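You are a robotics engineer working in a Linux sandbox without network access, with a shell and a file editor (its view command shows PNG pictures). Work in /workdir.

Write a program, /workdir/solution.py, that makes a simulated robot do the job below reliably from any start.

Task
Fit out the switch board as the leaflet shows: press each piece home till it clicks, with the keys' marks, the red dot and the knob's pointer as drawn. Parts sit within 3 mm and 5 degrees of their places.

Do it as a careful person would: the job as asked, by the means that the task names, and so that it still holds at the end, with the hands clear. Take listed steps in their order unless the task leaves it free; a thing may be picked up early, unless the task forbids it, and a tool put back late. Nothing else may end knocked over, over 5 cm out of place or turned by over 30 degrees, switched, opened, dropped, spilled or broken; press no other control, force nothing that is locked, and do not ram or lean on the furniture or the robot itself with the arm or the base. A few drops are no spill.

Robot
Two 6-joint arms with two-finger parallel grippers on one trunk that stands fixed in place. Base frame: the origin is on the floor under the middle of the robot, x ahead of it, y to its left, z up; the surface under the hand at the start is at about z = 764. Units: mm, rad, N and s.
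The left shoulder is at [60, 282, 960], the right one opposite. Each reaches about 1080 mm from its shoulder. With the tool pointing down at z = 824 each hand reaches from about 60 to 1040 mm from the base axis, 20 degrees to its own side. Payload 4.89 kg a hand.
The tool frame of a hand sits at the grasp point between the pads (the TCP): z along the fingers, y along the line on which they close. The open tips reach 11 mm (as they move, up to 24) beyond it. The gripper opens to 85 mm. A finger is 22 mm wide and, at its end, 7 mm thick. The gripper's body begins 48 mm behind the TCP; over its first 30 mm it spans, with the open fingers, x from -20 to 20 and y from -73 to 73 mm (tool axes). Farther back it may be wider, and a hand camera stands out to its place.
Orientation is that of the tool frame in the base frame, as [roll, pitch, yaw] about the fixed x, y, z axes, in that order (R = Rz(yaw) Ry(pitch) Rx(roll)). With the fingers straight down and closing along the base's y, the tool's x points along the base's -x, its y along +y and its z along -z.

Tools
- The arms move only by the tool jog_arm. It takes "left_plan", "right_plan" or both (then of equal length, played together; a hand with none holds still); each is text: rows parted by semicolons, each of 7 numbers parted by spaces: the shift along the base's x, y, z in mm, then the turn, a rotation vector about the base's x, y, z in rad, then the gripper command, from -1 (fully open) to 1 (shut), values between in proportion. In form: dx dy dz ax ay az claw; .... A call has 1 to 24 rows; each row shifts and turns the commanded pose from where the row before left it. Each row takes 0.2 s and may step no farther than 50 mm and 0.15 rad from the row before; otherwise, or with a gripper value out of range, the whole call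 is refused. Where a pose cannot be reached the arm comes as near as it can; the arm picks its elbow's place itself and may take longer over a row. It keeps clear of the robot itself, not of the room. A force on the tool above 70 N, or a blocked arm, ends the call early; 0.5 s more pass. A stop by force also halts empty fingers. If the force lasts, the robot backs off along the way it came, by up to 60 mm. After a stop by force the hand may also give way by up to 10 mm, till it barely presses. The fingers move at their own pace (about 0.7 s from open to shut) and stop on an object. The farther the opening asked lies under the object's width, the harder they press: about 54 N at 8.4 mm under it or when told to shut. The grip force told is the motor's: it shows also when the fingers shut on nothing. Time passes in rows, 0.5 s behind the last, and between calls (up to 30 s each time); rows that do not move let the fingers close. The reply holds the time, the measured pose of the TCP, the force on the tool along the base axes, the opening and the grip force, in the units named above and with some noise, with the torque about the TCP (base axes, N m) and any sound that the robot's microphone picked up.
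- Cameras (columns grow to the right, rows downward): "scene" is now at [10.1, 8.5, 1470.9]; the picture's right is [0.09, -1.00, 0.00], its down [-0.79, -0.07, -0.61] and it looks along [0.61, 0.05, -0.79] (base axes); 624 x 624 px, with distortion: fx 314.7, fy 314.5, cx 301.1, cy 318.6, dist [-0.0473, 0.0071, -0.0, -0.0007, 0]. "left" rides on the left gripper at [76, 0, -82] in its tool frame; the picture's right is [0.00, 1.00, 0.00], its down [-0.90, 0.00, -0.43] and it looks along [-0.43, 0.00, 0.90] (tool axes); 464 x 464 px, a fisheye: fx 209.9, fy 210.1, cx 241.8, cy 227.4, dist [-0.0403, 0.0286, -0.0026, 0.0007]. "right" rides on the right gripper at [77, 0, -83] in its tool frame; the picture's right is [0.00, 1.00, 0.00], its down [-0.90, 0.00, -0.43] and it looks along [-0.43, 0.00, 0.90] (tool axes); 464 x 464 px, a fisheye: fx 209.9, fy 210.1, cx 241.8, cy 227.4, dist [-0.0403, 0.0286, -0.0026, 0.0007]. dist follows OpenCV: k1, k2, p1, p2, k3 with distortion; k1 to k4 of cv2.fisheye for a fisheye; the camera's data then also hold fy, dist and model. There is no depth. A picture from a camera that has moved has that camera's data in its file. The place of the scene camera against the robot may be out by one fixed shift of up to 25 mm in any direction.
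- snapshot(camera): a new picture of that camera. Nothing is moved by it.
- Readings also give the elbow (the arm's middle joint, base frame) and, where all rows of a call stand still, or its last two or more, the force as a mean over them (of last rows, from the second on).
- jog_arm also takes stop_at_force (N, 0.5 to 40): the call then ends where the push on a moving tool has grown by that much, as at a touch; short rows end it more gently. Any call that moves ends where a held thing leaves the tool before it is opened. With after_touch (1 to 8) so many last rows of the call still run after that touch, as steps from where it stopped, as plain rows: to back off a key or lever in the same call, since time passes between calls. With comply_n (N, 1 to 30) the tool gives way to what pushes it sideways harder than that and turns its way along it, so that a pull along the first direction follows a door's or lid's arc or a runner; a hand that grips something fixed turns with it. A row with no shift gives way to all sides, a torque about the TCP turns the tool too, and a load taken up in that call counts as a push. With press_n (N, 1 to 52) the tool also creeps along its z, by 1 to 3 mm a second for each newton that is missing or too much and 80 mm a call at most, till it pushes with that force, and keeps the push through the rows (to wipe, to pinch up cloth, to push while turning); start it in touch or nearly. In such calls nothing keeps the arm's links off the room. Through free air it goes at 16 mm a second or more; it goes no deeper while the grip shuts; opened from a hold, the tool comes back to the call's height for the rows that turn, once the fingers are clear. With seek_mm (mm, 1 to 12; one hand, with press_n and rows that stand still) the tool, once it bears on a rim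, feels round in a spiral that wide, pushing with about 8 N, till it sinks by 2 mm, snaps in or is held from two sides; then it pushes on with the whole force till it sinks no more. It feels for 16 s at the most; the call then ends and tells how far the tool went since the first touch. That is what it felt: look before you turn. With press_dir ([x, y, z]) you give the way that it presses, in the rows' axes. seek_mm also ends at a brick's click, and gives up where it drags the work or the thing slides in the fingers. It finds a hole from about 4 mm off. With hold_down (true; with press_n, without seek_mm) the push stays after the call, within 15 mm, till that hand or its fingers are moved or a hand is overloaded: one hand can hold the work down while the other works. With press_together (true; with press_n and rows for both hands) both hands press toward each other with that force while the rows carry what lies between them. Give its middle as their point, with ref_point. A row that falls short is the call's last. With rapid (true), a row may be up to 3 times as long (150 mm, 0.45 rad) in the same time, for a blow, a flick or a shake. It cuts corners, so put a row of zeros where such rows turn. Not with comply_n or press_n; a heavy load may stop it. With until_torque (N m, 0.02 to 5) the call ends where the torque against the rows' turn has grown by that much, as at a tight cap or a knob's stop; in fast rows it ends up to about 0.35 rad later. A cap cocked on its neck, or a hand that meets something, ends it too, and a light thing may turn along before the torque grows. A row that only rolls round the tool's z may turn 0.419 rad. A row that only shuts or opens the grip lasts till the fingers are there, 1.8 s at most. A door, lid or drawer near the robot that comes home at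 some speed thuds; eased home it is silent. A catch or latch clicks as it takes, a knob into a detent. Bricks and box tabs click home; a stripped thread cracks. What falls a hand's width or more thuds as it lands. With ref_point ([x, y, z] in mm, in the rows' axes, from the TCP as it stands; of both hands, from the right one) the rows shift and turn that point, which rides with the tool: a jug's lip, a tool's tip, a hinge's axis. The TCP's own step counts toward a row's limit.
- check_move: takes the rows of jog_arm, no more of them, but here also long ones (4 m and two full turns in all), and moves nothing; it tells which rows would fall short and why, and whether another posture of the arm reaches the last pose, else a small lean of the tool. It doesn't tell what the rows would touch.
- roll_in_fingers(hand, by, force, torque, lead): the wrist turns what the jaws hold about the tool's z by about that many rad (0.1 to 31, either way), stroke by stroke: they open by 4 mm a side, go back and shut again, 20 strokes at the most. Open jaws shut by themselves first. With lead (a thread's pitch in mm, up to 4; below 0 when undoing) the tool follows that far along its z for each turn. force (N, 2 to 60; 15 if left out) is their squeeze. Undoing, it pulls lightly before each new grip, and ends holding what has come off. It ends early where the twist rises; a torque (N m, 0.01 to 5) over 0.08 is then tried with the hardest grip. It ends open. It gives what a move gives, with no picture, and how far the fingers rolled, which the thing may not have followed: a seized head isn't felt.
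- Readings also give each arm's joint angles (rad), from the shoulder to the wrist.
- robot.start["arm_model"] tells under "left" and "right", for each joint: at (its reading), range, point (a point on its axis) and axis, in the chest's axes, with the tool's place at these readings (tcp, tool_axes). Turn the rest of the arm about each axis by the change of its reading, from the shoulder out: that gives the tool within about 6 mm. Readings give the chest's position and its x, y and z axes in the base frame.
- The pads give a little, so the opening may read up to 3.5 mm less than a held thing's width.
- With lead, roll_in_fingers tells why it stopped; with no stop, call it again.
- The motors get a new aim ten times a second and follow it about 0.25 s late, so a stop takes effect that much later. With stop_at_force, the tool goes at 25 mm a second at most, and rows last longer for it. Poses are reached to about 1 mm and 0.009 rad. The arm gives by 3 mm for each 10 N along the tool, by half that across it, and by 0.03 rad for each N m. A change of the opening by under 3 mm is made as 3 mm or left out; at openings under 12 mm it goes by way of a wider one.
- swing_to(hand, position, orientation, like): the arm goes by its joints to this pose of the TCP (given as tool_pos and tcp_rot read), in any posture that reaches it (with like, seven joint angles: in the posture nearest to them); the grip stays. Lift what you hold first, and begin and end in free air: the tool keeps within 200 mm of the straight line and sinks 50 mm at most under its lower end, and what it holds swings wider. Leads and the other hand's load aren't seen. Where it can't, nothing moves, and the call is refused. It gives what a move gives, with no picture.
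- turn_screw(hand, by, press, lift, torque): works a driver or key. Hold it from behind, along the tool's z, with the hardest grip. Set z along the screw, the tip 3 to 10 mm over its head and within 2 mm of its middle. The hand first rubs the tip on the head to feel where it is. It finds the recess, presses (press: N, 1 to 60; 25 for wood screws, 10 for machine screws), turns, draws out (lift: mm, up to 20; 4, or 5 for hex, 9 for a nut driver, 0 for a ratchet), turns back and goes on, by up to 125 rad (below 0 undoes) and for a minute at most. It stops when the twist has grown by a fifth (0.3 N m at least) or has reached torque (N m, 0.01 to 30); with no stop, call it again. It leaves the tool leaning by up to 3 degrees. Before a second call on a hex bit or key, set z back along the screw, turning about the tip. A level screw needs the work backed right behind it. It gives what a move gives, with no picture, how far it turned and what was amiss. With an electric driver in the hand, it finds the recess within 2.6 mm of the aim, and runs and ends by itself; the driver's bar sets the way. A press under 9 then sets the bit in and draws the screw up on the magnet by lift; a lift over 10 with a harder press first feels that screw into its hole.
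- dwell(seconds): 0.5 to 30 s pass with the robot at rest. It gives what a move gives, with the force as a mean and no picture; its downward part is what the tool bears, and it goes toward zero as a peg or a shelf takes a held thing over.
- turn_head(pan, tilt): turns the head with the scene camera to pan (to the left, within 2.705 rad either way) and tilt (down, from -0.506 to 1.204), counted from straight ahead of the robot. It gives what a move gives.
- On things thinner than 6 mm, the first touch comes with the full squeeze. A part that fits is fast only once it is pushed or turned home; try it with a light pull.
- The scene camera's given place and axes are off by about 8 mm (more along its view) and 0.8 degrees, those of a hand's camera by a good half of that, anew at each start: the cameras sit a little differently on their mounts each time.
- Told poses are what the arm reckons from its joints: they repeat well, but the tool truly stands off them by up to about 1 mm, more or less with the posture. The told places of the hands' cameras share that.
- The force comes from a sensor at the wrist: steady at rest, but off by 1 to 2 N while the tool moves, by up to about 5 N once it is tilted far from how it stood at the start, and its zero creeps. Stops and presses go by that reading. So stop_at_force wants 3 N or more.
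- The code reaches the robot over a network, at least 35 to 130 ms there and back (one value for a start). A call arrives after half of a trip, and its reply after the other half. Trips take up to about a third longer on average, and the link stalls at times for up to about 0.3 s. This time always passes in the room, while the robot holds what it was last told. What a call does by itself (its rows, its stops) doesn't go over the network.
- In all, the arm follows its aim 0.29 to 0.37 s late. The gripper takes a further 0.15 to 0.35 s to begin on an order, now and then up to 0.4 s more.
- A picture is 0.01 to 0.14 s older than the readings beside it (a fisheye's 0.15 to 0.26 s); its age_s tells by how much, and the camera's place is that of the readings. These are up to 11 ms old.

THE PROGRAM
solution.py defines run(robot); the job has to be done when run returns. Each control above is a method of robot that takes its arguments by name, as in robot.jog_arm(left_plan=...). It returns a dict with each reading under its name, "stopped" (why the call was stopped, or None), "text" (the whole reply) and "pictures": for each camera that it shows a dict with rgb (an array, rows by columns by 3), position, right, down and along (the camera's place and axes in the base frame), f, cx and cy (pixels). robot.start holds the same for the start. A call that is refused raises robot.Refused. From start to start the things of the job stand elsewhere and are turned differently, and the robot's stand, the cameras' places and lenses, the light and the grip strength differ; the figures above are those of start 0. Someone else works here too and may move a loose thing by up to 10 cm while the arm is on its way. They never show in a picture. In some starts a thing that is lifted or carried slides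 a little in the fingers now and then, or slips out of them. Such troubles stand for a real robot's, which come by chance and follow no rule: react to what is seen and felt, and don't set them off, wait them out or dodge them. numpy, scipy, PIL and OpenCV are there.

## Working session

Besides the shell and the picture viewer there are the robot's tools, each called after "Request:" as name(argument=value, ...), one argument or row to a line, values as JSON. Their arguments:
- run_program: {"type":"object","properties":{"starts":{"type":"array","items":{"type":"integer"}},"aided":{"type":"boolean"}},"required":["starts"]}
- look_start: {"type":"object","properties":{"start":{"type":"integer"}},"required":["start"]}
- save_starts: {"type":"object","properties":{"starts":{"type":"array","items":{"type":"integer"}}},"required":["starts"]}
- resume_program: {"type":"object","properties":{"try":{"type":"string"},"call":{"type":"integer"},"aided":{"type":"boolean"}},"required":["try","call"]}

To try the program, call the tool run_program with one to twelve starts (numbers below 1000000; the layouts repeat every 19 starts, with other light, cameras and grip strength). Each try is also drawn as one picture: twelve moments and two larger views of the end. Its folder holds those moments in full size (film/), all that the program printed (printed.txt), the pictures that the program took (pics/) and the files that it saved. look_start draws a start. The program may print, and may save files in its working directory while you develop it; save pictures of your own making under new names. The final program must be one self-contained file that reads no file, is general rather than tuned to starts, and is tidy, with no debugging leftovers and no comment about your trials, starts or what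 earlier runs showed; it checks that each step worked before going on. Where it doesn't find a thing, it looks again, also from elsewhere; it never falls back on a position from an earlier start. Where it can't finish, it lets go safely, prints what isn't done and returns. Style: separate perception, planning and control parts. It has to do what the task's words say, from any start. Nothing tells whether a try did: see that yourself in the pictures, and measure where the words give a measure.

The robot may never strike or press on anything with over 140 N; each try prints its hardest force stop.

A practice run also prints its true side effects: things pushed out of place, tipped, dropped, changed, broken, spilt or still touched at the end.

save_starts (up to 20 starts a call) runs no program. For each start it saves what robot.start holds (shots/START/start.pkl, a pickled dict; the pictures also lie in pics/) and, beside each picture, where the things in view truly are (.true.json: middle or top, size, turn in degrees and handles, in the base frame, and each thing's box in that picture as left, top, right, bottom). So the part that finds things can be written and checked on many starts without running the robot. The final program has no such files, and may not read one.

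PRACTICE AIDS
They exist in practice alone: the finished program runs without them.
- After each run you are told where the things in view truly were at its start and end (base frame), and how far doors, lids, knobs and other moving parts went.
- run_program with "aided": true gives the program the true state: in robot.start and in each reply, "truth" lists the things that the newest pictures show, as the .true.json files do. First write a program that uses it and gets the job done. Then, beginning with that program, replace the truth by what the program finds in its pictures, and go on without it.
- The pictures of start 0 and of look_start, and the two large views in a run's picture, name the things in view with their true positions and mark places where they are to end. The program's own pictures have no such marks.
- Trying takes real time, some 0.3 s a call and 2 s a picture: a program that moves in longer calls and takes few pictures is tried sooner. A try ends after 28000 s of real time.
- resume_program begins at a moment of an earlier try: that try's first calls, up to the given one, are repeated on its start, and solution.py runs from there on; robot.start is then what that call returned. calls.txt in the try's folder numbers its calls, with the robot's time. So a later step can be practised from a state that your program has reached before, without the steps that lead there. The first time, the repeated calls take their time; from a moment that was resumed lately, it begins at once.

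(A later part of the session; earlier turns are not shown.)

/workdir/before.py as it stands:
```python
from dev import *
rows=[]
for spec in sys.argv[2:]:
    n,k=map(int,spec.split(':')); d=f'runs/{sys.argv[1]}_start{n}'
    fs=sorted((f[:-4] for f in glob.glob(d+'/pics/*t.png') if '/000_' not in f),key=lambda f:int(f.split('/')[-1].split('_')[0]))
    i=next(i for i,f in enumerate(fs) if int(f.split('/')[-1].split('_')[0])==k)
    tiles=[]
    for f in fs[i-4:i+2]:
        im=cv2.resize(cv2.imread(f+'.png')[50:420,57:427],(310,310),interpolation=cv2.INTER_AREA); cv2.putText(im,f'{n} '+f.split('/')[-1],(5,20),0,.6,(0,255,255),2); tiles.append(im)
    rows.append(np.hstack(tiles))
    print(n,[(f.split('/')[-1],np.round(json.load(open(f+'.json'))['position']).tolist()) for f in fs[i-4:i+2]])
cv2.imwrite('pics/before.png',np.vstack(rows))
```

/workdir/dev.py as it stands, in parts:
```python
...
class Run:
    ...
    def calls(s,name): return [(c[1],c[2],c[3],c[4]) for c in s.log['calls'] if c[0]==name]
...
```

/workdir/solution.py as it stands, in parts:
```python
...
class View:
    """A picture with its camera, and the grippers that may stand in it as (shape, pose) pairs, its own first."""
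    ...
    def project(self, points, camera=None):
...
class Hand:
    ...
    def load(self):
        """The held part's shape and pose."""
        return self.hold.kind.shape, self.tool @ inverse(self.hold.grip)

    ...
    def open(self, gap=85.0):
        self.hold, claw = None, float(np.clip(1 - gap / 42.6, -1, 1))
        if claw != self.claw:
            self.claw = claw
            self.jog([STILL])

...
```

View /workdir/pics/ends.png

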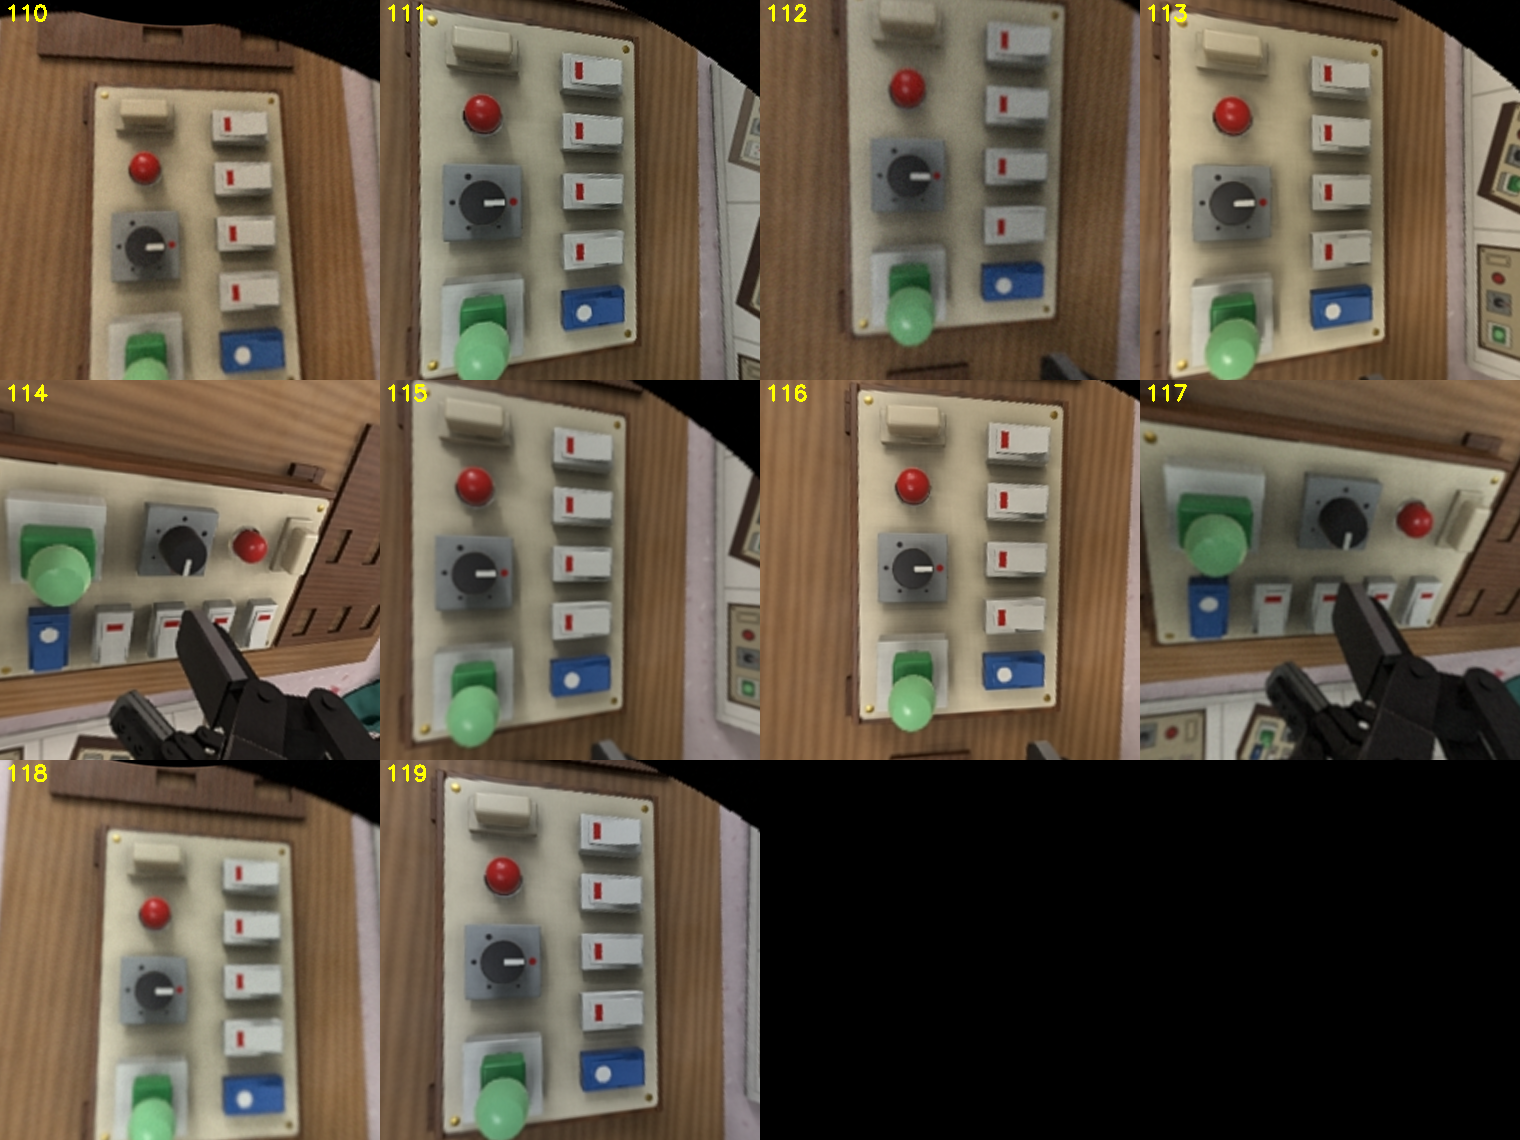

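```bash
cd /workdir && sed -i 's/(310,310)/(250,250)/' before.py && python3 before.py 020 110:410 111:166 112:176 112:251 117:85 && cp pics/before.png pics/before1.png && python3 before.py 020 118:298 118:514 119:377 119:440
```

```text
110 [('391_right', [734.0, 58.0, 984.0]), ('392_left', [656.0, 199.0, 948.0]), ('402_right', [739.0, 57.0, 966.0]), ('403_left', [656.0, 199.0, 948.0]), ('410_left', [651.0, -31.0, 1013.0]), ('412_left', [688.0, 136.0, 979.0])]
111 [('137_right', [778.0, 20.0, 947.0]), ('142_left', [948.0, 431.0, 960.0]), ('144_left', [948.0, 336.0, 958.0]), ('149_left', [975.0, 384.0, 925.0]), ('166_left', [702.0, 120.0, 1014.0]), ('169_left', [547.0, 258.0, 977.0])]
112 [('156_left', [679.0, 200.0, 948.0]), ('163_left', [789.0, 200.0, 959.0]), ('165_left', [870.0, 153.0, 959.0]), ('170_left', [844.0, 200.0, 933.0]), ('176_left', [603.0, 21.0, 1014.0]), ('178_left', [781.0, 257.0, 979.0])]
112 [('235_left', [680.0, 162.0, 947.0]), ('239_right', [818.0, 48.0, 986.0]), ('241_right', [804.0, -62.0, 985.0]), ('245_right', [713.0, -35.0, 897.0]), ('251_left', [601.0, 20.0, 1014.0]), ('255_right', [780.0, -15.0, 979.0])]
117 [('067_right', [574.0, -90.0, 1000.0]), ('071_left', [514.0, 323.0, 960.0]), ('073_left', [514.0, 228.0, 960.0]), ('079_left', [486.0, 280.0, 919.0]), ('085_left', [704.0, -31.0, 1015.0]), ('087_left', [598.0, 358.0, 978.0])]
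118 [('288_left', [779.0, 22.0, 963.0]), ('289_right', [778.0, -204.0, 948.0]), ('293_left', [598.0, 216.0, 959.0]), ('295_left', [516.0, 264.0, 959.0]), ('298_left', [701.0, 17.0, 1014.0]), ('300_left', [610.0, 381.0, 978.0])]
118 [('488_left', [568.0, 35.0, 950.0]), ('491_right', [955.0, -233.0, 961.0]), ('493_right', [992.0, -319.0, 962.0]), ('497_right', [975.0, -260.0, 938.0]), ('514_left', [701.0, 18.0, 1014.0]), ('518_right', [515.0, 42.0, 980.0])]
119 [('361_right', [549.0, -145.0, 909.0]), ('367_right', [479.0, -15.0, 959.0]), ('369_right', [478.0, -111.0, 960.0]), ('373_right', [507.0, -62.0, 917.0]), ('377_left', [601.0, -31.0, 1014.0]), ('382_right', [476.0, 54.0, 978.0])]
119 [('416_left', [403.0, -11.0, 983.0]), ('417_right', [403.0, -183.0, 956.0]), ('426_left', [404.0, -7.0, 982.0]), ('427_right', [436.0, -143.0, 996.0]), ('440_left', [602.0, -32.0, 1013.0]), ('442_left', [414.0, 112.0, 979.0])]
```

View /workdir/pics/before1.png

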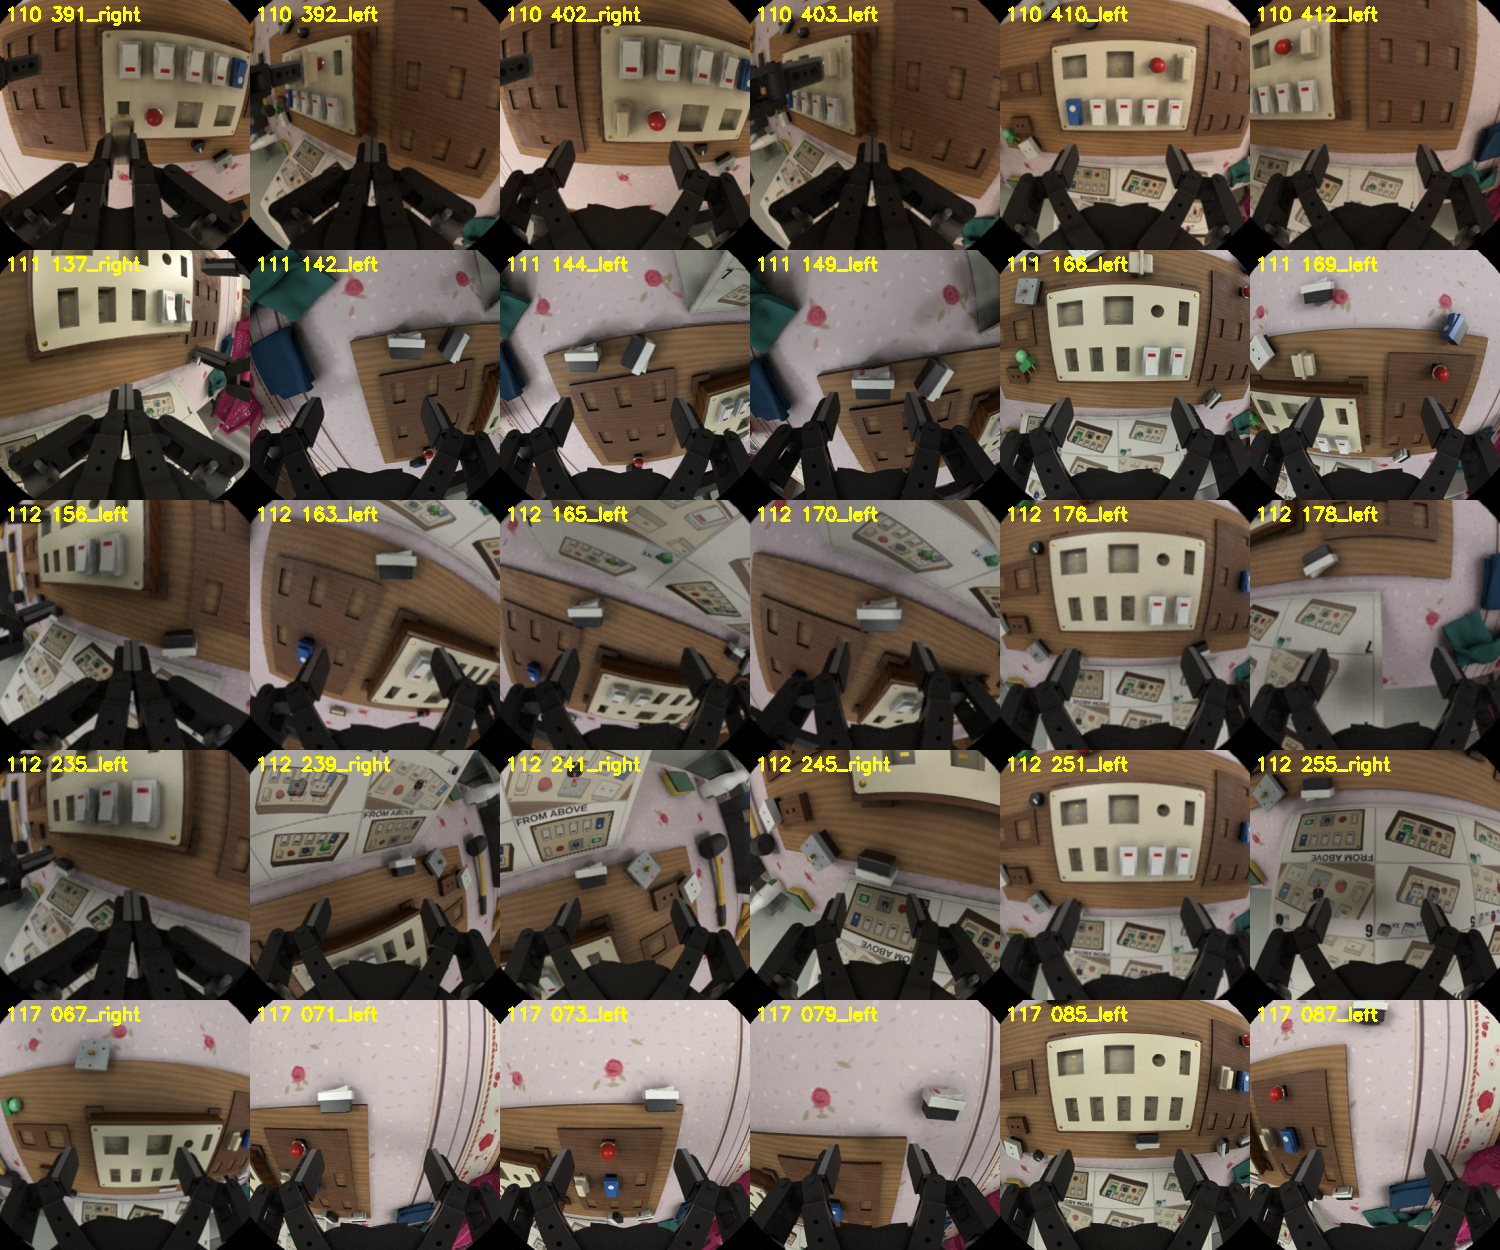

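View /workdir/pics/before.png

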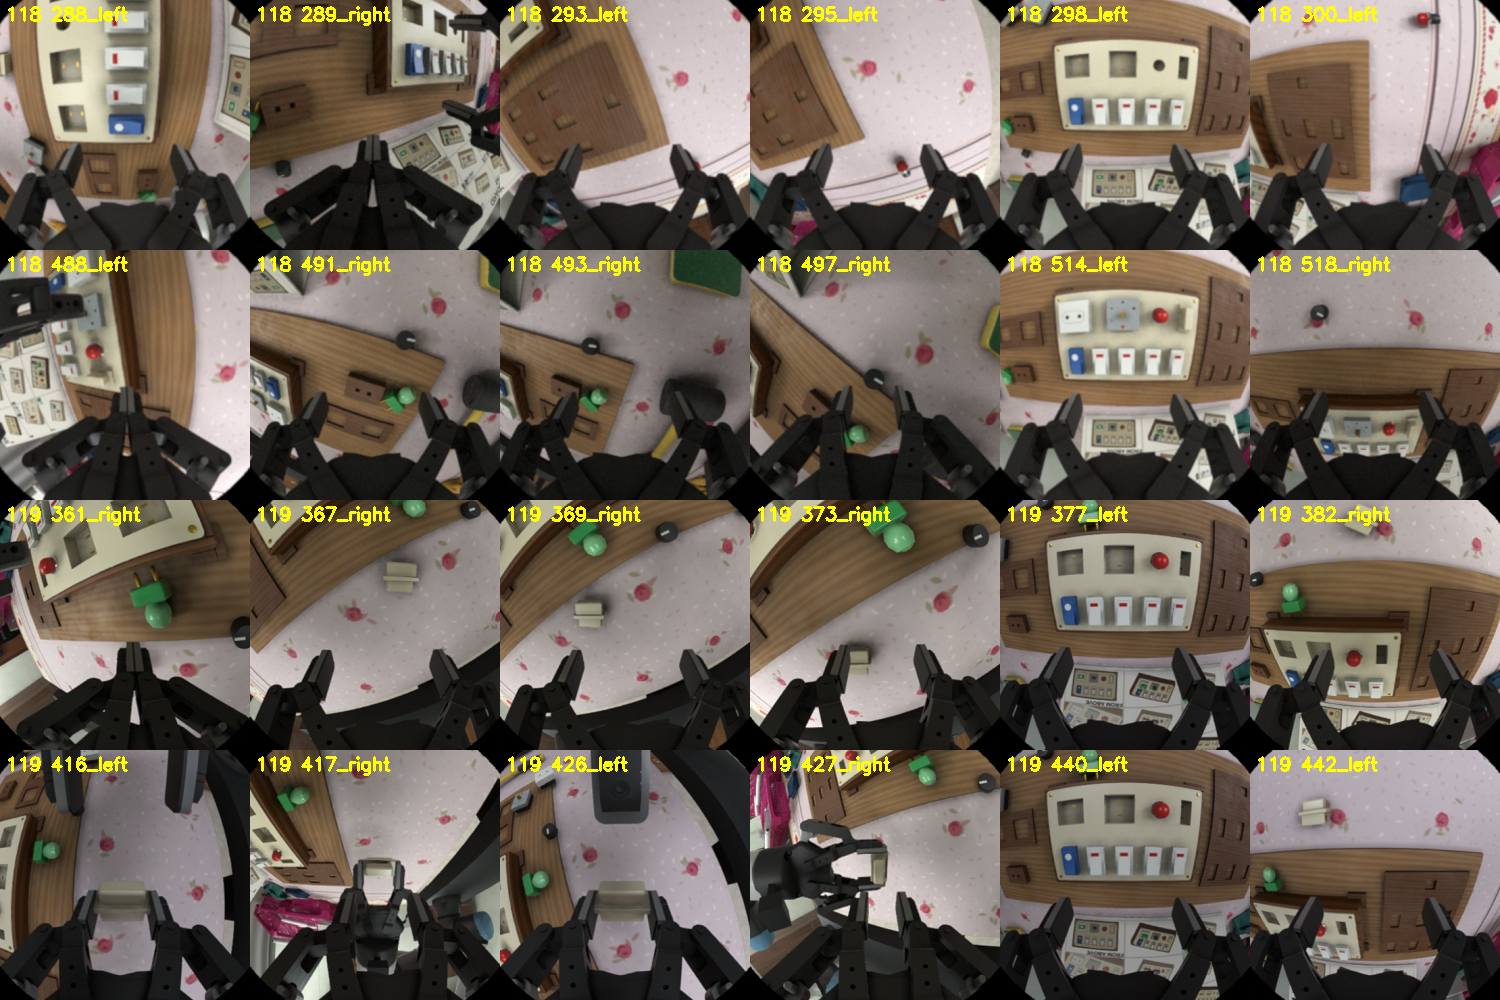

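```bash
cd /workdir && python3 - <<'E'
from dev import *
t=[]
for n,b,k,side,rng in ((111,(743,120),'169_left',1,(149,166)),(118,(743,20),'518_right',-1,(497,514)),(119,(643,-30),'442_left',1,(427,440))):
    f=f'runs/020_start{n}/pics/{k}'; pic=json.load(open(f+'.json')); pic['rgb']=cv2.imread(f+'.png')[...,::-1]; v=View(pic)
    im=np.ascontiguousarray(pic['rgb'])
    for y in (60,130,-10,200,-80):
        for x in (-225,-280):
            u=v.project(np.array([[b[0]+x,b[1]+side*y,776.]]))[0]; cv2.drawMarker(im,(int(u[0]),int(u[1])),(255,0,255),cv2.MARKER_CROSS,9,1)
    cv2.putText(im,str(n),(5,20),0,.7,(255,255,0),2); t.append(im[:300])
    L=[l.split() for l in open(f'runs/020_start{n}/calls.txt')][rng[0]-1:rng[1]]
    print(n,[round(float(b[1])-float(a[1]),1) for a,b in zip(L,L[1:])])
cv2.imwrite('pics/laid.png',np.hstack(t)[...,::-1])
E
cmp solution.py final_v1.py && cmp solution.py runs/020_start119/solution.py && echo "solution.py = the tested file"
```

```text
111 [1.9, 0.1, 3.1, 1.7, 4.4, 0.1, 2.9, 4.0, 2.3, 2.0, 2.2, 1.4, 3.9, 2.0, 3.8, 0.2, 0.4]
118 [1.4, 1.7, 1.8, 0.1, 0.2, 4.7, 2.8, 0.2, 1.8, 0.2, 3.1, 1.6, 4.4, 0.1, 2.5, 4.0, 2.0]
119 [2.0, 2.9, 0.1, 0.0, 2.3, 1.4, 0.0, 0.1, 4.9, 2.8, 1.8, 1.7, 1.7]
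solution.py = the tested file
```

View /workdir/pics/laid.png

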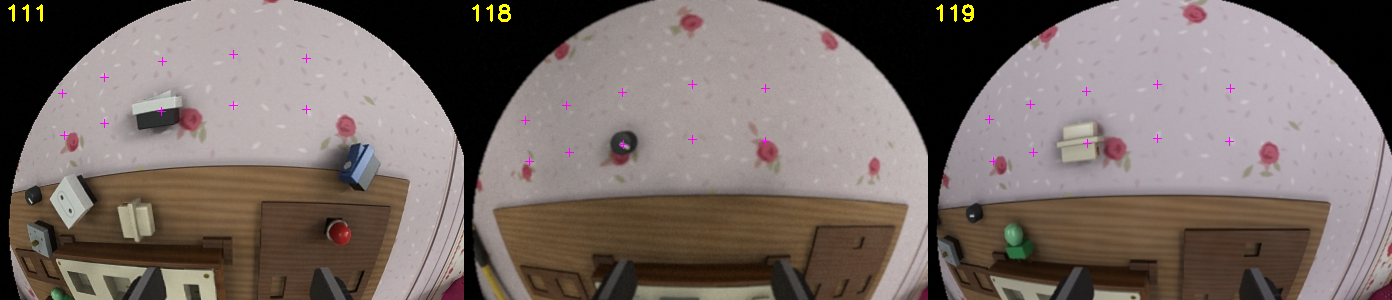

